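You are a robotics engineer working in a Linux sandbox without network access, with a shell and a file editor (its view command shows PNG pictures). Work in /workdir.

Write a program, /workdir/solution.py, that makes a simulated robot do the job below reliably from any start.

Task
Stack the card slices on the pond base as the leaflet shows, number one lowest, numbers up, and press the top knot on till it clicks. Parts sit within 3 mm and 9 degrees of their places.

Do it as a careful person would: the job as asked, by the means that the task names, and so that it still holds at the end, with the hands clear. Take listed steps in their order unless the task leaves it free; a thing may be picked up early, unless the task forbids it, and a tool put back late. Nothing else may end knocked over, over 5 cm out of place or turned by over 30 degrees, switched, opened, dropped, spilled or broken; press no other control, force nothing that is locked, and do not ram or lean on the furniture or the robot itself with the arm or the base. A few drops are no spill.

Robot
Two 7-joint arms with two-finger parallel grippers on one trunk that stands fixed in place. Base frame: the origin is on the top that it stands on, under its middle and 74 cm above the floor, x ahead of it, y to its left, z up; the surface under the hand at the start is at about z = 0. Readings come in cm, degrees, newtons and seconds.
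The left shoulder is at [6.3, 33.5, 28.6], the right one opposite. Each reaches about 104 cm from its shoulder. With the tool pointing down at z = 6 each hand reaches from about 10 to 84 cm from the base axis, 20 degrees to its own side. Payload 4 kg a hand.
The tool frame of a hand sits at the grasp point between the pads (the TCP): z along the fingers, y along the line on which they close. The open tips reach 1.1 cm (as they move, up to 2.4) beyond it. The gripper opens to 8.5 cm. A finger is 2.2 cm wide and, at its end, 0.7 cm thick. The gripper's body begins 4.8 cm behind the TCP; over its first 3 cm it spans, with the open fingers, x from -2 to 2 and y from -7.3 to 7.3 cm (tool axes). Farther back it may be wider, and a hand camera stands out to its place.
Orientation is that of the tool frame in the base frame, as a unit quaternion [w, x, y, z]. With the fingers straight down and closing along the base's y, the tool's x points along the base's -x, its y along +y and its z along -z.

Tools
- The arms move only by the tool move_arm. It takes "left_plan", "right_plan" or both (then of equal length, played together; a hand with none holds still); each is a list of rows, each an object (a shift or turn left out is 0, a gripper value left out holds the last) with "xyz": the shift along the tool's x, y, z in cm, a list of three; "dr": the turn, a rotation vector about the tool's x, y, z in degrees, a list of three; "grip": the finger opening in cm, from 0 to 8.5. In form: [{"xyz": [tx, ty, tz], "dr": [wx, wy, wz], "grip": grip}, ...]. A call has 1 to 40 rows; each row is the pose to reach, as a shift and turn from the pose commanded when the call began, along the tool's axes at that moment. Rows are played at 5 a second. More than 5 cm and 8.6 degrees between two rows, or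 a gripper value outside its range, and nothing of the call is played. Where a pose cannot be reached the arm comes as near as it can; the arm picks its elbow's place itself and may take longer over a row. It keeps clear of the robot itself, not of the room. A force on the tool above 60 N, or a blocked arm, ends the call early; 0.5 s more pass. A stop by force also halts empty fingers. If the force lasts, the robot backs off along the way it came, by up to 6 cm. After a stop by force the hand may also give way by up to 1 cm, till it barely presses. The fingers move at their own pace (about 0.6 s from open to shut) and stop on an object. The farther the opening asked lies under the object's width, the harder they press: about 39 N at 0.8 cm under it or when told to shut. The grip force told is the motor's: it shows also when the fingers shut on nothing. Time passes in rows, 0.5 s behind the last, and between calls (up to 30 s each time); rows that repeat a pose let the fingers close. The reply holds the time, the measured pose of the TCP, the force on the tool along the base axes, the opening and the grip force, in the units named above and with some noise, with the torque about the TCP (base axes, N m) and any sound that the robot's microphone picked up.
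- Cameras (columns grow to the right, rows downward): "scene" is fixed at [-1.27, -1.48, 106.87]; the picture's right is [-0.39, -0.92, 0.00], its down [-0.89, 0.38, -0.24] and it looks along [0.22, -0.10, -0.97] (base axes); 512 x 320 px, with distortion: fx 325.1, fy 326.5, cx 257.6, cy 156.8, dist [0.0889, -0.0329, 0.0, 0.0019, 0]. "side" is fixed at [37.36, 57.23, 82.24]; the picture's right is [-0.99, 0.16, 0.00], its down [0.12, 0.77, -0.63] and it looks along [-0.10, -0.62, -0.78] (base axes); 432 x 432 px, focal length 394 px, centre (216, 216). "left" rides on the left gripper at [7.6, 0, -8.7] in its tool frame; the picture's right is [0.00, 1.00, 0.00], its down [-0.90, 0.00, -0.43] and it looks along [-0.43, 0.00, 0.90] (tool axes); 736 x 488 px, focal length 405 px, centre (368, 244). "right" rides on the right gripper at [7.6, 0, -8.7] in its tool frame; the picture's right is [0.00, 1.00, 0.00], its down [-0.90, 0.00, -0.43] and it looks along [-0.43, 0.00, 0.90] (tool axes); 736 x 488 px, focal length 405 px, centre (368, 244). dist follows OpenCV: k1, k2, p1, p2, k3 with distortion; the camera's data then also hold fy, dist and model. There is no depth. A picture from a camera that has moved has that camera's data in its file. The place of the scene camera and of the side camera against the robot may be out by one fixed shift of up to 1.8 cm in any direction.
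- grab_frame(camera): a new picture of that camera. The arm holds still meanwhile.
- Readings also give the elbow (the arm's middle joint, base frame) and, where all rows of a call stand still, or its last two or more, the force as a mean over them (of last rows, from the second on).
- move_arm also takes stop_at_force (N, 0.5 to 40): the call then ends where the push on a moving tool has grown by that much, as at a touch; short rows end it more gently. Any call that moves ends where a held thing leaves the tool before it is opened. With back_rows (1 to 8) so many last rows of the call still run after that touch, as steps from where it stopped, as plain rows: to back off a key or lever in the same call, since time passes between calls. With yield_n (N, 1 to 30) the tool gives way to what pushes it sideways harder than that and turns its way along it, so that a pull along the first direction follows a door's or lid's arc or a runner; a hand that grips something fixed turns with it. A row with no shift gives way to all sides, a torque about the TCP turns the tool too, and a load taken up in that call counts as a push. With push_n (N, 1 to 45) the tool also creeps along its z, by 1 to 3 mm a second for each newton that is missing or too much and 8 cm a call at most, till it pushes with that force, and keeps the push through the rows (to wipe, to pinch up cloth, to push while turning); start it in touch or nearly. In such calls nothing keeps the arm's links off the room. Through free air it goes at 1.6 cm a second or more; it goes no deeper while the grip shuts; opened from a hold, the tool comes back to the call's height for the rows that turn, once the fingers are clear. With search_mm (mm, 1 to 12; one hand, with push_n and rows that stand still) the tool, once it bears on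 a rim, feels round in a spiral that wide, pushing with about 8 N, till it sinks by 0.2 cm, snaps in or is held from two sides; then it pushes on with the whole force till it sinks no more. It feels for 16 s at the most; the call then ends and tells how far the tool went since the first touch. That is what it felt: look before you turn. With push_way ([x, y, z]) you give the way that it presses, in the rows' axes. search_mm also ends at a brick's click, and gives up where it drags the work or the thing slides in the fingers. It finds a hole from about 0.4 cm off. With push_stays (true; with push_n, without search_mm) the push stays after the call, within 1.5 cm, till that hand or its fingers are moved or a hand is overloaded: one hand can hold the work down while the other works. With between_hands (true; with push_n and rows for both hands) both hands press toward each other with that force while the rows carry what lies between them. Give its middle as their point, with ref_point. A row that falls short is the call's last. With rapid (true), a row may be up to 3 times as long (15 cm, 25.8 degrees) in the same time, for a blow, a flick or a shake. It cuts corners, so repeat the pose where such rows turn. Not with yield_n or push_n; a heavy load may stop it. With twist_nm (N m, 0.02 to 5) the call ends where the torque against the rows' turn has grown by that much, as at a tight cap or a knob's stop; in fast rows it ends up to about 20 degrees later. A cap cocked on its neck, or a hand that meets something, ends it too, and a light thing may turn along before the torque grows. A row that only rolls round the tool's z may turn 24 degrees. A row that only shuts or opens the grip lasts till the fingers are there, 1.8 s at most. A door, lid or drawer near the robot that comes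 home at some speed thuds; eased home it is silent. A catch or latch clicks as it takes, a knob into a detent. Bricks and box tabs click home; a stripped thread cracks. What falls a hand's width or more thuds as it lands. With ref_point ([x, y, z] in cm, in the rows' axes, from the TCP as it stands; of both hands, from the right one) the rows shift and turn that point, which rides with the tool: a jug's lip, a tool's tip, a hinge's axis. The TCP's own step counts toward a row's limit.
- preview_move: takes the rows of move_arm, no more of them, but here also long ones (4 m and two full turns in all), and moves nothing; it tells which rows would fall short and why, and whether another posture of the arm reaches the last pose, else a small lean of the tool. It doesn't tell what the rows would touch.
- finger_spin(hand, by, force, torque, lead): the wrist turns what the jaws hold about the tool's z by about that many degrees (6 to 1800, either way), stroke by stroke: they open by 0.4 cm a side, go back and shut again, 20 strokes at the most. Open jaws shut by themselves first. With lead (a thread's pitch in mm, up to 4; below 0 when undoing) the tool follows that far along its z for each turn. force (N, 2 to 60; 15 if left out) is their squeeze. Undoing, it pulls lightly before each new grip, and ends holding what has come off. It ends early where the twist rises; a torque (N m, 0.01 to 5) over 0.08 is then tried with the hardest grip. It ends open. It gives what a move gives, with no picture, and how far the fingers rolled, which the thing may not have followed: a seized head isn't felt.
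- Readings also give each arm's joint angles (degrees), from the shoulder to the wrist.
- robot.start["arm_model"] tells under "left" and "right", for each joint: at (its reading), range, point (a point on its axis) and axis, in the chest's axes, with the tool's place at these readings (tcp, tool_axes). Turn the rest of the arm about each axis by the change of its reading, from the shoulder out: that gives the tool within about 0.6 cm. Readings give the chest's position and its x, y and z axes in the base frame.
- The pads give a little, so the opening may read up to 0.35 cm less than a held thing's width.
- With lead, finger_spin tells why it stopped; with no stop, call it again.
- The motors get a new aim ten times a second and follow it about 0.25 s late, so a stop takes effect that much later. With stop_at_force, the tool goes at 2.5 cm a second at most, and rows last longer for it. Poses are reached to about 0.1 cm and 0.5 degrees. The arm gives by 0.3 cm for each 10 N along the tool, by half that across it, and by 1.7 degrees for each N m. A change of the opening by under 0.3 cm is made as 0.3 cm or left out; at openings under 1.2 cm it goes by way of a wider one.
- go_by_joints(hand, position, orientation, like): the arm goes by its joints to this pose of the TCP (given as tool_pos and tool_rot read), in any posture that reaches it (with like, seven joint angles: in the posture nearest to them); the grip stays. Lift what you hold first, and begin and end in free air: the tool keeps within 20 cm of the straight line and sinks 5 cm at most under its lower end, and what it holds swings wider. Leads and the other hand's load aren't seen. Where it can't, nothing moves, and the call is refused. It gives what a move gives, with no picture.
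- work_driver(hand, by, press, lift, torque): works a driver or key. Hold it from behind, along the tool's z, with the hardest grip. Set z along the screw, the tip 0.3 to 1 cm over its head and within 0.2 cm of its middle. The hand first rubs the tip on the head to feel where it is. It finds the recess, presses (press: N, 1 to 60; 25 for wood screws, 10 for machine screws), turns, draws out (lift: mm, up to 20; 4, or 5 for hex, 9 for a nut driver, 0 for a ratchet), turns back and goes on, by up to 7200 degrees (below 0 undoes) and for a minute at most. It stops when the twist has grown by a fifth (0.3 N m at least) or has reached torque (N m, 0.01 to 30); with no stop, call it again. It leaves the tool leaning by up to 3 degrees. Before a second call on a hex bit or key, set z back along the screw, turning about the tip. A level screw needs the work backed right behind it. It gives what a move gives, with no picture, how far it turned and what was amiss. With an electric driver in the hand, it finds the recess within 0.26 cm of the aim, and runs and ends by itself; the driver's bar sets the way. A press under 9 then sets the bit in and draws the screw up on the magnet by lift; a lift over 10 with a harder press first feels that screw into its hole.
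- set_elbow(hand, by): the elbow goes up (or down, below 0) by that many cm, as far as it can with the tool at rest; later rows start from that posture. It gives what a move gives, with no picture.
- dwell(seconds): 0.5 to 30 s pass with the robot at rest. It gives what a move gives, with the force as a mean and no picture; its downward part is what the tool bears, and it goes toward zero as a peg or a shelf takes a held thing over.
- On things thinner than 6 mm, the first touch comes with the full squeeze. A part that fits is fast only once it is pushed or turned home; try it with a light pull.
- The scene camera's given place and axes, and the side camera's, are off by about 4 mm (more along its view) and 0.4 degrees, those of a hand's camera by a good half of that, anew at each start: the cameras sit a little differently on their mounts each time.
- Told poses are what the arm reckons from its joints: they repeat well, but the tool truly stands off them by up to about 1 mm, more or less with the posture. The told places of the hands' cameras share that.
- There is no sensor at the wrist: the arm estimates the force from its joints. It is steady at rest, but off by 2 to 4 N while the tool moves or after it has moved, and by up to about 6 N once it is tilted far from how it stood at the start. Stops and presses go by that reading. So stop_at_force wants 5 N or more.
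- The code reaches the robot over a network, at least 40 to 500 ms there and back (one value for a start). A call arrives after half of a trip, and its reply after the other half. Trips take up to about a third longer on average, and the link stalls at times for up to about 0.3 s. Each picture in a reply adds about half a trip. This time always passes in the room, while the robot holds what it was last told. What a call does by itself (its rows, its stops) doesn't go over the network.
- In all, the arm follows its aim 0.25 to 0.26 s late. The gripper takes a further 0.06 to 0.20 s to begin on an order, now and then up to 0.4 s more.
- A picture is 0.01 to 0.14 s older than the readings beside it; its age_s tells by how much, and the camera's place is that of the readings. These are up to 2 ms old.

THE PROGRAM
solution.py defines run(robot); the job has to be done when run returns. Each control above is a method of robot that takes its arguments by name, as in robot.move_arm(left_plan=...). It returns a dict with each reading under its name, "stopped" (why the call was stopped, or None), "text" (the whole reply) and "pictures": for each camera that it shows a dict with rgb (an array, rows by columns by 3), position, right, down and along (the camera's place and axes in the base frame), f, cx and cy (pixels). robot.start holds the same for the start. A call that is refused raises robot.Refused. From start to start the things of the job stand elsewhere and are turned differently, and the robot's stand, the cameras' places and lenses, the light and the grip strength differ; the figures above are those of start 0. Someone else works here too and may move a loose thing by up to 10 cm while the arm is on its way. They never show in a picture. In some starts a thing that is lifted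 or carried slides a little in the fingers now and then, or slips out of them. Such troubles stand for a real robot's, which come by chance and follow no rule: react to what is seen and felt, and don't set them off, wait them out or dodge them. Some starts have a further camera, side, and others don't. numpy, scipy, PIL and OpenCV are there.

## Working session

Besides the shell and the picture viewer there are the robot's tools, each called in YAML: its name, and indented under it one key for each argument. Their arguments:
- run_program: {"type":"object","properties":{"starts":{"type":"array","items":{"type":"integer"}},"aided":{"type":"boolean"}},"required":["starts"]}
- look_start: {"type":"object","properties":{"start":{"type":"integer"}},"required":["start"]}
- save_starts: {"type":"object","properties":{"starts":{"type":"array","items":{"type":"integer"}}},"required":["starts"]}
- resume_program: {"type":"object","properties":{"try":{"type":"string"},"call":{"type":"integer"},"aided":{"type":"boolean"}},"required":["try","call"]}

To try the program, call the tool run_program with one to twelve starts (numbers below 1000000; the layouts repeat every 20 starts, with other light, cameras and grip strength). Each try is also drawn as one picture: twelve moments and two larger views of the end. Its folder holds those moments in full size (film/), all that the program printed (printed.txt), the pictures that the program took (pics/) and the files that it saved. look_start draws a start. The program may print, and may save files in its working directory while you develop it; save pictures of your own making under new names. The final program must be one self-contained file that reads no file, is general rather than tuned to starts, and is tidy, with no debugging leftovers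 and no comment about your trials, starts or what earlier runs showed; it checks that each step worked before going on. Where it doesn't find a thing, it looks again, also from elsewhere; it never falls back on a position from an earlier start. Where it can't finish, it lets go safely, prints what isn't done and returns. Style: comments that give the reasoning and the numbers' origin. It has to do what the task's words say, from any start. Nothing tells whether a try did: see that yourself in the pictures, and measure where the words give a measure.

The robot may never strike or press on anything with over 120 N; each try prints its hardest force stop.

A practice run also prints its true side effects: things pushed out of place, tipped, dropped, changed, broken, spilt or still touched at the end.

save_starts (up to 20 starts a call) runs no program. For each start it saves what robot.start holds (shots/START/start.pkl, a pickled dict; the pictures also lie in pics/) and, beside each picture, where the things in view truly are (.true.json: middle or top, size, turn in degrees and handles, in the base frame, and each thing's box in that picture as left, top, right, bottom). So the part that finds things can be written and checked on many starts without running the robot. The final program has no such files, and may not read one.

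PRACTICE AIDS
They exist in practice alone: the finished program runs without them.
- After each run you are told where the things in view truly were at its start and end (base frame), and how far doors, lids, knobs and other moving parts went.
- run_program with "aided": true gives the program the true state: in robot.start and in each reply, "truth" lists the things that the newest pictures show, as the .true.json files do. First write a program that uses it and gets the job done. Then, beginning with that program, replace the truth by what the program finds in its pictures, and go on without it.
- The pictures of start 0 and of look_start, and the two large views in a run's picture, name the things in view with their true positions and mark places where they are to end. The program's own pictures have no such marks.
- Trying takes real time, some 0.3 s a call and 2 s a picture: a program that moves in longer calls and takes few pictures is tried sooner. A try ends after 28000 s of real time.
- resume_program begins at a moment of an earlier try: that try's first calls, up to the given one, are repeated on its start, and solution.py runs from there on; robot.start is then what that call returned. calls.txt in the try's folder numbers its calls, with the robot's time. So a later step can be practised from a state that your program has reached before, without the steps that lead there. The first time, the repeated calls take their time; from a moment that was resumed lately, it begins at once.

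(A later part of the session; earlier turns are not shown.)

```bash
cd /workdir; ls; wc -l parts/*.py dev/*.py; cat parts/10_geom.py parts/20_kit.py
```

```text
dev
parts
pics
runs
shots
solution.py
start0
tmp
   94 parts/10_geom.py
  141 parts/20_kit.py
  297 parts/30_view.py
  251 parts/40_find.py
  127 parts/50_world.py
  229 parts/60_arm.py
  172 parts/70_plan.py
  332 parts/80_job.py
   85 dev/arm0.py
   50 dev/hooks.py
   76 dev/lib.py
   44 dev/load.py
   28 dev/vis.py
 1926 total
import copy
import heapq
import itertools

import cv2
import numpy as np
from scipy.spatial.transform import Rotation

# --------------------------------------------------------------------------
# Geometry. Lengths are in cm, angles in degrees, poses are 4 x 4 matrices.
# --------------------------------------------------------------------------

UP = np.array([0.0, 0.0, 1.0])


def pose(p=(0, 0, 0), rot=np.eye(3)):
    T = np.eye(4)
    T[:3, :3], T[:3, 3] = rot, p
    return T


def shift(x=0.0, y=0.0, z=0.0):
    return pose((x, y, z))


def turn(axis, degrees):
    """A turn about the x, y or z axis."""
    i, j = {"x": (1, 2), "y": (2, 0), "z": (0, 1)}[axis]
    c, s = np.cos(np.radians(degrees)), np.sin(np.radians(degrees))
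    T = np.eye(4)
    T[i, i], T[i, j], T[j, i], T[j, j] = c, -s, s, c
    return T


def rotation(vector):
    """The matrix of a rotation vector in radians."""
    return cv2.Rodrigues(np.asarray(vector, float))[0]


def rotvec(rot):
    return Rotation.from_matrix(rot).as_rotvec()


def inv(T):
    return pose(-T[:3, :3].T @ T[:3, 3], T[:3, :3].T)


def apply(T, points):
    return np.asarray(points) @ T[:3, :3].T + T[:3, 3]


def unit(v):
    return v / np.maximum(np.linalg.norm(v, axis=-1, keepdims=True), 1e-9)


def gap(A, B):
    """Distance and angle between two poses."""
    cos = (np.trace(A[:3, :3].T @ B[:3, :3]) - 1) / 2
    return np.linalg.norm(A[:3, 3] - B[:3, 3]), np.degrees(np.arccos(np.clip(cos, -1, 1)))


def tilt_of(T):
    return np.degrees(np.arccos(np.clip(T[2, 2], -1, 1)))


def yaw_of(T):
    return np.degrees(np.arctan2(T[1, 0], T[0, 0]))


def wrap(degrees):
    return (degrees + 180) % 360 - 180


def between(A, B, share):
    """The pose that far along the straight way from A to B."""
    rot = A[:3, :3] @ rotation(share * rotvec(A[:3, :3].T @ B[:3, :3]))
    return pose(A[:3, 3] + share * (B[:3, 3] - A[:3, 3]), rot)


def ring(a, b, z=0.0, x=0.0, n=48):
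    """Points on a level ellipse with half axes a and b, anticlockwise."""
    t = np.arange(n) * 2 * np.pi / n
    return np.c_[x + a * np.cos(t), b * np.sin(t), np.full(n, z)]


def rectangle(a, b, z=0.0):
    return np.array([[a, -b, z], [a, b, z], [-a, b, z], [-a, -b, z]], float)


DOWN = np.diag([-1.0, 1.0, -1.0, 1.0])  # fingers down, camera on the robot's side


def hand_pose(p, yaw, pitch=0.0):
    return pose(p) @ turn("z", yaw) @ turn("y", pitch) @ DOWN

# --------------------------------------------------------------------------
# The kit, measured in close pictures. A part's frame has its origin on the
# post's axis in the part's underside, z up and x towards the duck's tail.
# --------------------------------------------------------------------------

THICK = 1.0                          # of every slice
SQUARE, ROUND, HOLE_GAP = 0.54, 0.445, 3.6  # half side, radius, distance of the holes
# Body slices: the oval's middle and half axes, and the tail's tip (0: no tail).
BODY = {1: (2.3, 3.7, 2.0, 0), 2: (2.4, 4.7, 2.6, 0), 3: (2.6, 5.4, 2.9, 0),
        4: (2.7, 5.5, 2.8, 9.0), 5: (2.7, 5.1, 2.4, 9.6), 6: (2.5, 4.4, 1.8, 10.0)}
DISC = {7: 1.5, 8: 1.9, 9: 2.3, 10: 2.4, 11: 2.2, 12: 1.65}  # radii
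TAIL_RADIUS = 0.3
BEAK, EYES, KNOT = 9, 10, 13
SLICES, PARTS = range(1, KNOT), range(1, KNOT + 1)
BEAK_SHAPE = (1.4, 1.1, 0.85, -2.55)   # half axes, height and middle of the beak's oval
KNOT_RADIUS, KNOT_SHOULDER, KNOT_TIP, KNOT_HEIGHT = 0.88, 1.42, 0.32, 2.2
# The base's frame lies in the pond's top, at the foot of the square post.
POND = (8.8, 6.4, 2.2, 2.8)          # half axes, thickness and middle
POST, POST_HEIGHT, CHAMFER = 0.5, 12.1, 0.38
PEG, PEG_TOP = 0.34, 13.1
DOWEL, DOWEL_TOP = 0.39, 6.0
BOARD = (15.5, 33.0, 0.9)            # half sides and thickness
# The leaflet's frame lies in the middle of its front foot, with x away from the reader.
LEAFLET_HALF, LEAFLET_FOOT, LEAFLET_HEIGHT, LEAFLET_LEAN, LEAFLET_DEPTH = 21.0, 0.5, 26.5, 30.0, 19.3


def slice_rim(number):
    """The outline of a slice's underside."""
    if number in DISC:
        return ring(DISC[number], DISC[number])
    middle, a, b, tip = BODY[number]
    points = ring(a, b, x=middle, n=96)
    if tip:
        points = np.r_[points, ring(TAIL_RADIUS, TAIL_RADIUS, x=tip - TAIL_RADIUS, n=16)]
    return points[cv2.convexHull(points[:, :2].astype(np.float32), returnPoints=False)[:, 0]]


def spaced(loop, step):
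    """Points at even steps round a closed loop."""
    loop = np.r_[loop, loop[:1]]
    way = np.r_[0, np.cumsum(np.linalg.norm(np.diff(loop, axis=0), axis=1))]
    at = np.linspace(0, way[-1], int(np.ceil(way[-1] / step)), endpoint=False)
    return np.stack([np.interp(at, way, column) for column in loop.T], 1)


def outwards(loop):
    """The normals of a level loop that runs anticlockwise."""
    return unit(np.cross(np.roll(loop, -1, 0) - np.roll(loop, 1, 0), UP))


RIM = {number: slice_rim(number) for number in SLICES}
POND_RIM = ring(POND[0], POND[1], 0, POND[3], 96)
ARROW = np.array([[-5.0, 0, 0], [-3.0, 1.0, 0], [-3.0, -1.0, 0]])  # printed on the pond


def knot_solid():
    return np.r_[ring(KNOT_RADIUS, KNOT_RADIUS), ring(KNOT_RADIUS, KNOT_RADIUS, KNOT_SHOULDER),
                 ring(KNOT_TIP, KNOT_TIP, KNOT_HEIGHT)]


def beak_solid():
    a, b, height, middle = BEAK_SHAPE
    return np.r_[ring(a, b, 0, middle, 24), ring(a, b, height, middle, 24)]


def solids_of(number):
    """A part as convex solids, each given by its corners."""
    if number == KNOT:
        return [knot_solid()]
    plate = np.r_[RIM[number], RIM[number] + THICK * UP]
    return [plate, beak_solid()] if number == BEAK else [plate]


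def post_solids():
    """The square post, the peg on it and the dowel; their ends are chamfered."""
    post = np.r_[rectangle(POST, POST), rectangle(POST, POST, POST_HEIGHT - CHAMFER),
                 rectangle(POST - 0.11, POST - 0.11, POST_HEIGHT)]
    peg = np.r_[ring(PEG, PEG, POST_HEIGHT, n=24), ring(PEG, PEG, PEG_TOP - 0.13, n=24),
                ring(PEG - 0.13, PEG - 0.13, PEG_TOP, n=24)]
    dowel = np.r_[ring(DOWEL, DOWEL, 0, HOLE_GAP, 24), ring(DOWEL, DOWEL, DOWEL_TOP - CHAMFER, HOLE_GAP, 24),
                  ring(DOWEL - 0.14, DOWEL - 0.14, DOWEL_TOP, HOLE_GAP, 24)]
    return [post, peg, dowel]


def pond_solid():
    return np.r_[POND_RIM, POND_RIM - POND[2] * UP]


def leaflet_face(height=LEAFLET_HEIGHT):
    """The corners of the printed sheet, up to that height."""
    back = (height - LEAFLET_FOOT) * np.tan(np.radians(LEAFLET_LEAN))
    return np.array([[0, LEAFLET_HALF, LEAFLET_FOOT], [0, -LEAFLET_HALF, LEAFLET_FOOT],
                     [back, -LEAFLET_HALF, height], [back, LEAFLET_HALF, height]])


def leaflet_solid():
    return np.r_[leaflet_face(), rectangle(LEAFLET_DEPTH / 2, LEAFLET_HALF) + [LEAFLET_DEPTH / 2, 0, 0]]


def middle_of(number):
    return np.array([BODY[number][0] if number in BODY else 0.0, 0.0,
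                     KNOT_HEIGHT / 2 if number == KNOT else THICK / 2])


# --------------------------------------------------------------------------
# The hand, in the tool frame: from the robot's description and from pictures
# of one hand taken by the other.
# --------------------------------------------------------------------------

PAD_HALF, PAD_LENGTH, PAD_THICK, PAD_RUBBER = 1.1, 3.75, 0.65, 0.145
FULL_OPEN = 8.5
MOUNT = pose((7.6, 0, -8.7), np.array([[0, 1, 0], [-0.9028, 0, -0.4301], [-0.4301, 0, 0.9028]]).T)


def tip_reach(opening):
    """How far the finger tips stand beyond the TCP: each finger swings on a 5.7 cm link."""
    return np.sqrt(5.7**2 - (opening / 2 - 0.57)**2) - 3.27


def block(low, high):
    """The 8 corners of a solid between two rectangles, each (x0, x1, y0, y1, z)."""
    return np.array([[r[i], r[2 + j], r[4]] for r in (low, high) for i in (0, 1) for j in (0, 1)], float)


def finger_blocks(opening):
    h, t, w = opening / 2, tip_reach(opening), PAD_HALF
    one = [block((-w, w, h, h + PAD_THICK, t), (-w, w, h, h + PAD_THICK, t - 0.6)),
           block((-w, w, h, h + 1.35, t - 0.6), (-w, w, h, h + 1.45, t - 3.6)),
           block((-1.4, 1.4, h, h + 1.6, t - 3.6), (-1.5, 1.5, h, h + 3.3, t - 4.4)),
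           block((-1.5, 1.5, h, h + 3.3, t - 4.4), (-1.9, 1.9, 0.3 + 0.12 * h, 6.8 + 0.12 * h, -7.2))]
    return one + [b * [1, -1, 1] for b in one]


HAND_BODY = [block((-1.8, 1.8, -2.4, 2.4, -4.9), (-2.0, 2.0, -4.4, 4.4, -7.2)),      # palm
             block((-2.0, 2.0, -7.2, 7.2, -7.2), (-2.0, 2.0, -7.2, 7.2, -8.8)),      # knuckles
             block((-2.0, 2.0, -4.4, 4.4, -8.8), (-3.8, 3.8, -3.8, 3.8, -10.1)),
             block((-3.8, 3.8, -3.8, 3.8, -10.1), (-4.8, 4.8, -4.8, 4.8, -35.0)),    # wrist
             block((-5.5, -3.0, -1.8, 1.8, -8.4), (-5.5, -3.0, -1.8, 1.8, -12.4)),   # plug
             block((6.6, 9.9, -1.5, 1.5, -8.2), (3.8, 9.9, -1.5, 1.5, -13.0)),       # camera
             block((0.0, 7.4, -4.7, 4.7, -13.7), (0.0, 7.4, -4.7, 4.7, -17.3))]      # the arm's own sensor head
```

```bash
cd /workdir; cat parts/30_view.py
```

```text
# --------------------------------------------------------------------------
# Seeing: known shapes are fitted to the edges in the hand cameras' pictures.
# Colours wash out under the lamps, but edges stay where they are.
# --------------------------------------------------------------------------

class View:
    """A hand camera's picture, with the camera's place corrected by the arm's calibration."""

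    def __init__(self, picture, mount, opening):
        self.mount = mount
        self.image = picture["rgb"].astype(np.float32)
        self.size = np.array(self.image.shape[1::-1])
        self.f = picture["f"]
        self.centre = np.array([picture["cx"], picture["cy"]]) - 0.5  # pixel 0 spans 0 to 1
        told = pose(picture["position"], np.c_[picture["right"], picture["down"], picture["along"]])
        self.tool = told @ inv(MOUNT)
        self.camera = self.tool @ mount
        self.eye = self.camera[:3, 3]
        self.opening = opening
        self.hidden = np.zeros(self.image.shape[:2], np.uint8)
        self.hide([apply(self.tool, b) for b in finger_blocks(opening)])

    def from_tool(self):
        """The same picture with the tool frame for its world: a held part stands still in it."""
        view = copy.copy(self)
        view.tool, view.camera, view.eye = np.eye(4), self.mount, self.mount[:3, 3]
        view.hidden = view.cover(finger_blocks(self.opening))
        return view

    def project(self, points):
        local = (points - self.eye) @ self.camera[:3, :3]
        return self.f * local[..., :2] / np.maximum(local[..., 2:], 0.3) + self.centre

    def ray(self, pixel):
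        return unit(self.camera[:3, :3] @ np.r_[(pixel - self.centre) / self.f, 1])

    def cast(self, pixels, height):
        """Where the pixels' rays meet a level plane."""
        pixels = np.asarray(pixels, float)
        rays = np.concatenate([(pixels - self.centre) / self.f, np.ones_like(pixels[..., :1])], -1)
        rays = rays @ self.camera[:3, :3].T
        return self.eye + rays * (height - self.eye[2]) / np.minimum(rays[..., 2:], -1e-3)

    def scale(self, point):
        """Pixels per cm at a point."""
        return self.f / max((point - self.eye) @ self.camera[:3, 2], 1.0)

    def cover(self, solids, margin=2):
        """The pixels that convex solids cover."""
        mask = np.zeros_like(self.hidden)
        for solid in solids:
            hull = cv2.convexHull(np.round(self.project(solid)).astype(np.int32))
            cv2.fillConvexPoly(mask, hull, 1)
            cv2.polylines(mask, [hull], True, 1, 2 * margin)
        return mask

    def hide(self, solids):
        self.hidden |= self.cover(solids)

    def shows(self, pixels, mask=None):
        """Which pixels lie in the picture and outside a mask (by default: the hidden ones)."""
        index = np.round(pixels).astype(int)
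        inner = np.clip(index, 3, self.size - 4)
        mask = self.hidden if mask is None else mask
        return (index == inner).all(-1) & (mask[inner[..., 1], inner[..., 0]] == 0)

    def sample(self, pixels, image=None):
        image = self.image if image is None else image
        flat = pixels.reshape(-1, pixels.shape[-2], 2).astype(np.float32)
        values = cv2.remap(image, flat, None, cv2.INTER_LINEAR, borderMode=cv2.BORDER_REPLICATE)
        return values.reshape(pixels.shape[:-1] + image.shape[2:])


class Edge:
    """Points along an edge, with its normals in the picture, from the thing outwards."""

    def __init__(self, points, normals, kind, weight=1.0):
        self.points, self.normals, self.kind, self.weight = points, normals, kind, weight

    def where(self, keep):
        return Edge(self.points[keep], self.normals[keep], self.kind, self.weight)


def along_loop(view, loop, kind, hole=False, weight=1.0, most=110):
    """Points some 3 pixels apart round a closed loop, sparing its sharp corners."""
    pixels = view.project(loop)
    steps = np.roll(pixels, -1, 0) - pixels
    lengths = np.linalg.norm(steps, axis=1) + 1e-9
    ends = np.cumsum(lengths)
    count = int(np.clip(ends[-1] / 3, 12, most))
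    at = (np.arange(count) + 0.5) * ends[-1] / count
    i = np.searchsorted(ends, at)
    rest = ends[i] - at
    points = np.roll(loop, -1, 0)[i] + (rest / lengths[i])[:, None] * (loop - np.roll(loop, -1, 0))[i]
    area = np.sum(pixels[:, 0] * steps[:, 1] - pixels[:, 1] * steps[:, 0])
    normals = (steps / lengths[:, None])[:, ::-1] * [1, -1] * np.sign(area) * (-1 if hole else 1)
    sharp = np.sum(normals * np.roll(normals, -1, 0), 1) < 0.6
    clear = ~(sharp[i] & (rest < 1.5)) & ~(sharp[i - 1] & (lengths[i] - rest < 1.5))
    return Edge(points, normals[i], kind, weight).where(clear)


def silhouette(view, solid, kind, **options):
    corners = cv2.convexHull(view.project(solid).astype(np.float32), returnPoints=False)[:, 0]
    return along_loop(view, solid[corners], kind, **options)


def outside(view, edge, solids):
    """The part of an edge that other solids don't cover."""
    keep = np.ones(len(edge.points), bool)
    pixels = view.project(edge.points)
    for solid in solids:
        hull = cv2.convexHull(view.project(solid).astype(np.float32))[:, 0]
        normals = unit((np.roll(hull, -1, 0) - hull)[:, ::-1] * [1, -1])
        keep &= (pixels @ normals.T - np.sum(hull * normals, 1)).max(1) > 2
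    return edge.where(keep)


def edge_strength(profiles, kind):
    """How much each place on the colour profiles across an edge looks like that kind of edge."""
    smooth = (profiles[:, :-2] + profiles[:, 1:-1] + profiles[:, 2:]) / 3
    inner, outer = smooth[:, :-4], smooth[:, 4:]
    step = outer - inner
    red, green, blue = step[..., 0], step[..., 1], step[..., 2]
    size = np.linalg.norm(step, axis=-1)
    if kind == "face":   # out of a slice's lit face: nothing is much redder than it
        lit = inner[..., 0] / (inner[..., 0].max(1, keepdims=True) + 1)
        return size * lit**2 * np.clip(1 - 2.5 * red / (size + 1), 0, 1)
    if kind == "warm":   # out of yellow card or bare wood
        return np.maximum(blue - red, 0)
    if kind == "orange":
        return np.maximum(green + 0.3 * blue - red, 0) * 1.5
    if kind == "cool":   # out of the blue pond, the green board or the white leaflet
        return np.maximum(red - blue, 0)
    if kind == "pond":   # out of the pond's lit top, the bluest thing there is
        return np.maximum(-blue, 0)
    if kind == "dark":
        return np.maximum(red + green + blue, 0) / 2
    if kind == "light":
        return np.maximum(-red - green - blue, 0) / 2
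    return size


def find_edge(view, edge, reach):
    """Look along the normals, up to reach pixels. Gives the offsets and how clear each is."""
    half = int(np.ceil(2 * reach)) + 4
    offsets = np.arange(-half, half + 1) / 2
    pixels = view.project(edge.points)[:, None] + edge.normals[:, None] * offsets[:, None]
    side = edge.normals[:, None, ::-1] * [0.7, -0.7]
    strength = edge_strength((view.sample(pixels + side) + view.sample(pixels - side)) / 2, edge.kind)
    offsets = offsets[3:-3]
    before, middle, after = strength[:, :-2], strength[:, 1:-1], strength[:, 2:]
    peaks = np.where((middle >= before) & (middle > after), middle, 0)
    best = np.argmax(np.sqrt(peaks) * np.exp(-0.5 * (offsets[1:-1] / reach)**2), 1)
    before, peak, after = (a[np.arange(len(best)), best] for a in (before, peaks, after))
    fine = (before - after) / np.minimum(2 * (before + after - 2 * peak), -1e-6)
    # Grain alone makes steps of up to 6 grey levels; from 25 on an edge is beyond doubt.
    return offsets[1:-1][best] + np.clip(fine, -0.5, 0.5) / 2, np.clip((peak - 6) / 19, 0, 1)


class Fit:
    """A fitted pose. Score: the share of the edges in view that were found in their place."""

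    def __init__(self, T, score, seen):
        self.pose, self.score, self.seen = T, score, seen


def fit(edges_of, T, views, spread, reach=0.4, rounds=6, expected=None, pivot=(0, 0, 0)):
    """Move the pose T until the edges that edges_of(view, T) gives lie on those in the views.

    spread: how far the pose may be from the expected one, as three shifts (cm) and three
    turns (degrees) along and about the base axes, or those of a matrix given with them.
    reach: how far (cm) the first round looks. The last ones look 2 pixels far.
    """
    expected = T if expected is None else expected
    spread, axes = spread if len(spread) == 2 else (spread, np.eye(3))
    prior = np.kron(np.eye(2), axes.T) / np.r_[spread[:3], np.radians(spread[3:])][:, None]
    for stage in range(rounds + 1):
        centre = apply(T, pivot)
        off = np.r_[apply(expected, pivot) - centre, rotvec(expected[:3, :3] @ T[:3, :3].T)]
        normal, right = prior.T @ prior, prior.T @ prior @ off
        scores, seen = [], []
        for view in views:
            first = max(reach * view.scale(centre), 2.0)
            pixels = first * (2 / first)**min(1, stage / max(rounds - 1, 1))
            found = shown = total = 1e-6
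            for edge in edges_of(view, T):
                total += edge.weight * len(edge.points)
                edge = edge.where(view.shows(view.project(edge.points)))
                if not len(edge.points):
                    continue
                offset, clear = find_edge(view, edge, pixels)
                shown += edge.weight * len(offset)
                found += edge.weight * np.sum(clear / (1 + (offset / 0.9)**4))
                local = (edge.points - view.eye) @ view.camera[:3, :3]
                slope = np.c_[edge.normals, -np.sum(edge.normals * local[:, :2], 1) / local[:, 2]]
                slope = (slope * view.f / local[:, 2:]) @ view.camera[:3, :3].T
                rows = np.c_[slope, np.cross(edge.points - centre, slope)]
                # Far offsets count less (Cauchy). Neighbours share their errors, hence the 1 / 4.
                weight = edge.weight * clear / (1 + (offset / (0.35 * pixels))**2) / (0.35 * pixels)**2 / 4
                normal = normal + rows.T @ (rows * weight[:, None])
                right = right + rows.T @ (weight * offset)
            scores.append(found / shown)
            seen.append(shown / total)
        if stage < rounds:
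            step = np.linalg.solve(normal, right)
            T = pose(centre + step[:3], rotation(step[3:])) @ pose(-centre) @ T
    return Fit(T, np.array(scores), np.array(seen))


def slice_edges(number, plain=False):
    """A slice's rim, its wall's foot where that shows and, unless plain, its holes and beak."""
    rim = RIM[number]
    holes = [rectangle(SQUARE, SQUARE, THICK)]
    if number in BODY:
        holes.append(ring(ROUND, ROUND, THICK, HOLE_GAP, 24))

    def edges_of(view, T):
        face = apply(T, rim + THICK * UP)
        foot = outside(view, along_loop(view, apply(T, rim), "warm", weight=0.3), [face])
        edges = [along_loop(view, face, "face")]
        if not plain:
            edges += [along_loop(view, apply(T, hole), "face", hole=True, weight=1.5) for hole in holes]
        if number == BEAK and not plain:
            beak = apply(T, beak_solid())
            foot = outside(view, foot, [beak])
            edges.append(outside(view, silhouette(view, beak, "orange", weight=0.5), [face, apply(T, rim)]))
        return edges + [foot]
    return edges_of


def knot_edges(view, T):
    return [silhouette(view, apply(T, knot_solid()), "orange")]


def edges_of_part(number):
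    return knot_edges if number == KNOT else slice_edges(number)


def base_edges(stack):
    """The edges of the base that show, with the first so many slices on it."""
    def edges_of(view, T):
        post, peg, dowel = (apply(T, s) for s in post_solids())
        pile = [apply(T @ shift(z=(n - 1) * THICK), s) for n in range(1, stack + 1) for s in solids_of(n)]
        level = apply(T, UP * stack * THICK)[2] + 0.5
        pond = along_loop(view, apply(T, POND_RIM), "pond", most=160)
        edges = [outside(view, pond, [post, peg, dowel] + pile)]
        tip = silhouette(view, peg, "any", weight=1.5)
        edges.append(outside(view, tip, [post]))
        for solid, others in ((post, [peg]), (dowel, [post, peg])):
            edge = outside(view, silhouette(view, solid, "any", most=160), others)
            edges.append(edge.where(edge.points[:, 2] > level))
        if stack:
            top = T @ shift(z=(stack - 1) * THICK)
            edges.append(outside(view, slice_edges(stack)(view, top)[0], [post, peg]))
        return edges
    return edges_of


def board_edges(view, T):
    return [along_loop(view, apply(T, spaced(rectangle(*BOARD), 2.0)), "cool", most=300)]


def leaflet_edges(view, T):
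    """The sheet's lower edge and the lower halves of its sides."""
    edge = along_loop(view, apply(T, spaced(leaflet_face(13.0), 2.0)), "cool", most=300)
    return [edge.where(edge.points[:, 2] < 12.0)]


def finger_edges(view, T):
    """The edges of both pads that the hand's own camera sees."""
    h, t, w = view.opening / 2, tip_reach(view.opening), PAD_HALF
    root, metal, back = t - PAD_LENGTH, h + PAD_RUBBER, h + PAD_THICK
    # From, to, a direction out of the first-named side, and what that side is.
    lines = [((-w, h, root + 0.2), (-w, h, t - 0.5), (-1, 0, 0), "dark", 20),
             ((0.6, h, t), (-0.6, h, t), (0, 0, 1), "dark", 10),
             ((w - 0.25, h, t), (w - 0.25, back - 0.15, t), (0, 0, 1), "dark", 6),
             ((w, metal, root + 0.2), (w, metal, t - 0.5), (0, -1, 0), "light", 20),
             ((w, back, root + 0.2), (w, back, t - 1.2), (0, 1, 0), "light", 16),
             ((w, metal + 0.1, root), (w, back - 0.1, root), (0, 0, -1), "light", 6)]
    edges = []
    for mirror in ([1, 1, 1], [1, -1, 1]):
        for start, end, out, kind, count in lines:
            points = np.linspace(start, end, count)
            pixels, beyond = (view.project(apply(T, p * mirror)) for p in (points, points + 0.01 * np.array(out)))
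            normal = unit((pixels[-1] - pixels[0])[::-1] * [1, -1])
            normal = normal * np.sign(normal @ (beyond[0] - pixels[0]))
            edges.append(Edge(apply(T, points * mirror), np.tile(normal, (count, 1)), kind))
    return edges


def camera_mount(picture, opening):
    """Where a hand's camera really sits, from where it sees the fingers. It is told to about 2 mm and 0.25 degrees."""
    view = View(picture, MOUNT, opening).from_tool()
    view.hidden[:] = 0
    found = fit(finger_edges, np.eye(4), [view], (0.2, 0.2, 0.2, 0.25, 0.25, 0.25), 0.45, 10, pivot=MOUNT[:3, 3])
    return inv(found.pose) @ MOUNT, found.score[0]
```

```bash
cd /workdir; cat parts/40_find.py
```

```text
# --------------------------------------------------------------------------
# Finding things that may lie anywhere on the table.
# --------------------------------------------------------------------------

TABLE = (0.0, 70.0, -66.0, 66.0)   # the x and y range that is searched
# Spreads for fits: a thing that stands on the table, one that stands level, one that may lean.
UPRIGHT = (2.0, 2.0, 0.01, 0.05, 0.05, 3.0)
LEVEL = (1.0, 1.0, 0.3, 0.05, 0.05, 5.0)
LOOSE = (0.6, 0.6, 0.8, 10.0, 10.0, 10.0)


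def table_grid(height, per_cm, area=TABLE):
    x, y = np.arange(area[0], area[1], 1 / per_cm), np.arange(area[2], area[3], 1 / per_cm)
    return np.stack(np.broadcast_arrays(x[None], y[:, None], height), -1)


def colour_slopes(views, grid, colour):
    """How a mix of colours rises along x and y of a level grid. All strong edges count alike."""
    slopes = looks = 0
    for view in views:
        pixels = view.project(grid)
        shown = cv2.erode(view.shows(pixels).astype(np.uint8), np.ones((3, 3), np.uint8))
        slope = np.stack(np.gradient(cv2.GaussianBlur(view.sample(pixels) @ np.float32(colour), (0, 0), 0.8))[::-1])
        slopes = slopes + shown * slope / np.maximum(np.hypot(*slope), 8)
        looks = looks + shown
    return (slopes / np.maximum(looks, 1)).astype(np.float32)


def likely_places(views, points, normals, colour, yaws, count):
    """Slide an outline over the table to where that mix of colours falls most along its normals."""
    per_cm = 1.5
    half = int(per_cm * np.linalg.norm(points[:, :2], axis=1).max()) + 2
    slopes = {z: np.pad(colour_slopes(views, table_grid(z, per_cm), colour), ((0, 0), (half, half), (half, half)))
              for z in np.unique(points[:, 2])}
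    grid = table_grid(0, per_cm)
    rows, columns = grid.shape[:2]
    scores = np.zeros((len(yaws), rows, columns), np.float32)
    for score, yaw in zip(scores, yaws):
        cells = np.round(apply(turn("z", yaw), points) * per_cm).astype(int) + half
        for (column, row, _), z, normal in zip(cells, points[:, 2], apply(turn("z", yaw), normals).tolist()):
            window = slopes[z][:, row:row + rows, column:column + columns]
            score -= normal[0] * window[0] + normal[1] * window[1]
    places = []
    for _ in range(count):
        i, row, column = np.unravel_index(np.argmax(scores), scores.shape)
        places.append(shift(*grid[row, column, :2]) @ turn("z", yaws[i]))
        scores[:, np.linalg.norm(grid - grid[row, column], axis=-1) < 8] = -np.inf
    return places


def quality(found):
    """The share of a fit's edges in view that lie in place, over all views."""
    return np.sum(found.score * found.seen) / max(np.sum(found.seen), 0.3)


def best_fit(fits, bar):
    """Of the fits that are good enough, the pose with the most edges found; else None."""
    fits = [found for found in fits if quality(found) > bar]
    return max(fits, key=lambda found: np.sum(found.score * found.seen)).pose if fits else None


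def find_board(views):
    rim = spaced(rectangle(*BOARD), 1.5)
    places = likely_places(views, rim, outwards(rim), (-1, 0, 1), range(-90, 90, 3), 1)
    return best_fit([fit(board_edges, T, views, UPRIGHT, reach=1.2) for T in places], 0.4)


def find_leaflet(views, board):
    # Any long edge looks like the sheet's lower one, so its short sides count as much.
    y = np.arange(-LEAFLET_HALF, LEAFLET_HALF + 0.1, 2)
    points = np.concatenate([np.c_[0 * y, y, 0 * y + LEAFLET_FOOT]] + [leaflet_face(z)[2:] for z in (2, 4, 6, 8)])
    normals = np.array([[-1, 0, 0]] * len(y) + [[0, -2.5, 0], [0, 2.5, 0]] * 4)
    places = likely_places(views, points, normals, (-1, 0, 1), range(-60, 61, 3), 12)
    places = [T for T in places if (abs((inv(board) @ T)[:2, 3]) - BOARD[:2]).max() > 1.5][:3]  # not the board's edge
    return best_fit([fit(leaflet_edges, T, views, UPRIGHT, reach=1.5, rounds=8) for T in places], 0.4)


def find_base(views, stack):
    """The pond's oval fits either way round; the posts tell which is right."""
    level = BOARD[2] + POND[2]
    rim = spaced(ring(POND[0], POND[1], level), 1.0)
    places = likely_places(views, rim, outwards(rim), (0, 0, 1), range(0, 180, 10), 1)
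    starts = [T @ turn("z", way) @ shift(-POND[3], 0, level) for T in places for way in (0, 180)]
    return best_fit([fit(base_edges(stack), T, views, LEVEL, reach=0.8, rounds=8) for T in starts], 0.5)


def dark_spots(view):
    """The pixels of spots as large as a slice's hole that are dark among something bright and warm."""
    per_cm, (x, y) = 8, view.eye[:2]
    reach = 1.5 * view.eye[2]  # farther off, the view is too flat to show holes
    area = (max(x - reach, TABLE[0]), min(x + reach, TABLE[1]), max(y - reach, TABLE[2]), min(y + reach, TABLE[3]))
    pixels = view.project(table_grid(1.5, per_cm, area))
    image = cv2.GaussianBlur(view.sample(pixels), (0, 0), 0.8)
    filled = cv2.morphologyEx(image, cv2.MORPH_CLOSE, cv2.getStructuringElement(cv2.MORPH_ELLIPSE, (15, 15)))
    dark = cv2.GaussianBlur(1 - image[..., 0] / (filled[..., 0] + 1), (0, 0), 2.0)
    peak = (dark == cv2.dilate(dark, np.ones((9, 9), np.uint8))) & (dark > 0.15) & view.shows(pixels)
    spots = []
    for row, column in np.argwhere(peak & (filled[..., 0] > np.maximum(filled[..., 2] - 5, 90))):
        around = np.round(ring(0.95, 0.95, n=12)[:, :2] * per_cm).astype(int) + [row, column]
        around = np.clip(around, 0, np.array(dark.shape) - 1)
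        reds = np.sort(image[around[:, 0], around[:, 1], 0])
        if reds[3] > 1.2 * image[row, column, 0]:  # the number may darken a quarter of the ring
            spots.append(pixels[row, column])
    return spots


LEANS = np.array([(turn("z", way) @ turn("y", lean))[:3, 2] for lean, ways in ((0, 1), (13, 6), (26, 10), (39, 12))
                  for way in np.arange(ways) * 360 / ways])
RIM_STEPS = {number: spaced(RIM[number], 0.7 if number in BODY else 0.5) for number in SLICES}
RIM_BANDS = {number: np.array([rim + THICK * UP + side * outwards(rim) for side in (-0.22, 0.22)])
             for number, rim in RIM_STEPS.items()}


def slice_guesses(view, spot, others, number, grounds):
    """Poses of a slice that rests on the ground with its square hole at that spot.

    A body slice has its round hole at one of the other spots.
    """
    ray, rays = view.ray(spot), np.array([view.ray(other) for other in (others if number in BODY else [spot])])
    cases = np.indices((len(LEANS), len(rays), len(grounds))).reshape(3, -1)
    normals, second, ground = LEANS[cases[0]], rays[cases[1]], grounds[cases[2]]
    height = ground + THICK
    for _ in range(2):  # the hole's height and the slice's heading depend on each other
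        hole = view.eye + np.outer((height - view.eye[2]) / ray[2], ray)
        depth = np.sum((hole - view.eye) * normals, 1) / np.minimum(np.sum(normals * second, 1), -0.05)
        heading = view.eye + depth[:, None] * second - hole if number in BODY else np.cross([0, HOLE_GAP, 0], normals)
        rots = np.stack([unit(heading), np.cross(normals, unit(heading)), normals], 2)
        height = ground + THICK * normals[:, 2] - (rots[:, 2] @ RIM_STEPS[number].T).min(1)
    poses = np.tile(np.eye(4), (len(rots), 1, 1))
    poses[:, :3, :3], poses[:, :3, 3] = rots, hole - THICK * normals
    return poses[abs(np.linalg.norm(heading, axis=1) - HOLE_GAP) < 0.4] if number in BODY else poses


def best_guess(view, number, poses):
    """The pose with the most of its rim between the face's colour and another, and that share."""
    pixels = view.project(RIM_BANDS[number][:, None] @ poses[:, :3, :3].transpose(0, 2, 1) + poses[:, None, :3, 3])
    inner, outer = view.sample(pixels)
    face = np.median(inner, 1, keepdims=True)
    alike = np.clip(1.5 - np.linalg.norm(inner - face, axis=-1) / 50, 0, 1) * (inner[..., 0] > inner[..., 2] - 5)
    shown = view.shows(pixels[1])
    score = np.sum(shown * alike * np.clip(np.linalg.norm(outer - inner, axis=-1) / 30, 0, 1), 1)
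    score = score / np.maximum(shown.sum(1), 0.7 * shown.shape[1]) - 0.3 * (1 - poses[:, 2, 2])
    return poses[np.argmax(score)], score.max()


def number_box(number):
    """Points all over the printed number: between the holes, or beside a disc's hole."""
    if number in BODY:
        return table_grid(THICK, 8, (1.2, 2.6, -0.9, 0.9)).reshape(-1, 3)
    width = (0.2 if number < EYES else 0.33) * DISC[number]
    return table_grid(THICK, 12, (-width, width, -0.88 * DISC[number], -0.72)).reshape(-1, 3)


def darkness(views, T, points):
    """How much darker than the slice's face these points of it are, as a mean over the last axis."""
    total = weights = 0
    for view in views:
        pixels = view.project(apply(T, points))
        face = np.percentile(view.sample(view.project(apply(T, ring(1.1, 1.1, THICK))))[:, 0], 80)
        weight = view.shows(pixels) * view.scale(T[:3, 3])**2
        total = total + np.sum(weight * (1 - view.sample(pixels)[..., 0] / (face + 1)), -1)
        weights = weights + np.sum(weight, -1)
    return total / np.maximum(weights, 1e-6)


def turned_to_number(views, T, number):
    """Turn a disc about its axis till the square hole's corners and the number lie as printed."""
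    turns = [turn("z", yaw) for yaw in range(0, 360, 5)]
    compass = ring(0.63, 0.63, THICK, n=8)  # in the hole towards its corners, on the face between them
    corners, sides, printed = (darkness(views, T, np.array([apply(t, p) for t in turns]))
                               for p in (compass[1::2], compass[::2], number_box(number)))
    return T @ turns[np.argmax(corners - sides + printed)]


def fit_slice(views, T, number, spread=LOOSE, reach=0.4):
    """Fit a slice of which the place is roughly known, and of a disc not the heading."""
    pivot = middle_of(number)
    if number in DISC:
        plain = fit(slice_edges(number, plain=True), T, views, spread, reach, 4, pivot=pivot).pose
        T, reach = turned_to_number(views, plain, number), 0.15
    return fit(slice_edges(number), T, views, spread, reach, pivot=pivot)


def is_orange(colours):
    """Between red and yellow in hue, and far more saturated than the wood."""
    red, green, blue = np.moveaxis(colours, -1, 0)
    hue = (green - blue) / np.maximum(red - blue, 1)
    return (red > 80) & (red - blue > 0.45 * red) & (hue > 0.15) & (hue < 0.58)


def merit_of(found, number, views, world):
    """How sure it is that a fit shows this part: about 1 for the right one, under 0.6 for none."""
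    # A slice of nearly the same size fits too, but then it floats or is sunk in.
    merit = quality(found) - 0.2 * max(abs(world.air_under(number, found.pose)) - 0.3, 0)
    if number == BEAK:
        top = apply(found.pose, ring(0.4, 0.4, BEAK_SHAPE[2], -3.1, 8))
        merit += 0.4 * max(is_orange(view.sample(view.project(top))).mean() for view in views) - 0.2
    return merit - 0.4 * (1 - found.seen.max())


def find_slices(view, numbers, world):
    """The slices with these numbers that a view shows, as {number: (merit, pose)}."""
    spots = dark_spots(view)
    places = [view.cast(spot, 1.5) for spot in spots]
    options = []
    for spot, place in zip(spots, places):
        others = [s for s, p in zip(spots, places) if 0.5 < np.linalg.norm(p - place) / HOLE_GAP < 1.4]
        grounds = np.unique(world.ground(place + ring(2.5, 2.5, n=8)))
        guesses = {n: slice_guesses(view, spot, others, n, grounds) for n in numbers if others or n in DISC}
        guesses = {n: best_guess(view, n, poses) for n, poses in guesses.items() if len(poses)}
        bar = max([0.4] + [0.8 * score for _, score in guesses.values()])
        options += [(score, n, spot, T) for n, (T, score) in guesses.items() if score >= bar]
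    fits, taken = [], np.zeros_like(view.hidden)
    for _, number, spot, T in sorted(options, key=lambda option: -option[0]):
        if view.shows(spot, taken):
            found = fit_slice([view], T, number)
            fits.append((merit_of(found, number, [view], world), number, spot, found.pose))
            if number in BODY and fits[-1][0] > 0.93:  # no need to try its number and round hole too
                taken |= view.cover([apply(found.pose, solids_of(number)[0])])
    chosen, taken = {}, np.zeros_like(view.hidden)
    for merit, number, spot, T in sorted(fits, key=lambda entry: -entry[0]):
        if merit > 0.55 and number not in chosen and view.shows(spot, taken):
            chosen[number] = (merit, T)
            taken |= view.cover([apply(T, solids_of(number)[0])])
    return chosen


def find_knot(view, world):
    """The knot as (merit, pose), or None. The beak, the pond's arrow and the leaflet are orange too."""
    known = [apply(T, s) for n, T in world.parts.items() if n != KNOT for s in solids_of(n)]
    known.append(apply(world.base, ARROW))
    orange = is_orange(cv2.GaussianBlur(view.image, (0, 0), 0.8)) & ((view.cover(known, 3) | view.hidden) == 0)
    blobs = cv2.morphologyEx(orange.astype(np.uint8), cv2.MORPH_OPEN, np.ones((3, 3), np.uint8))
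    _, _, stats, centres = cv2.connectedComponentsWithStats(blobs)
    options = []
    for area, pixel in zip(stats[1:, cv2.CC_STAT_AREA], centres[1:]):
        middle = view.cast(pixel, world.ground(view.cast(pixel, KNOT_RADIUS)) + KNOT_RADIUS)
        # Its outline covers 2.4 to 3.8 square cm.
        if 1.0 < area / view.scale(middle)**2 < 7.0 and TABLE[0] < middle[0] < TABLE[1]:
            found = fit_knot([view], middle)
            options.append((merit_of(found, KNOT, [view], world), found.pose))
    return max((option for option in options if option[0] > 0.6), key=lambda option: option[0], default=None)


def fit_knot(views, middle):
    """The knot rests on its side, on its cone or on its foot, with any heading."""
    rests = [(0, 0)] + [(yaw, tilt) for yaw in range(0, 360, 45) for tilt in (90, 125)]
    spread, pivot = (0.5, 0.5, 0.4, 12.0, 12.0, 25.0), middle_of(KNOT)
    starts = [pose(middle) @ turn("z", yaw) @ turn("y", tilt) @ pose(-pivot) for yaw, tilt in rests]
    return max((fit(knot_edges, T, views, spread, 0.4, 5, pivot=pivot) for T in starts), key=quality)
```

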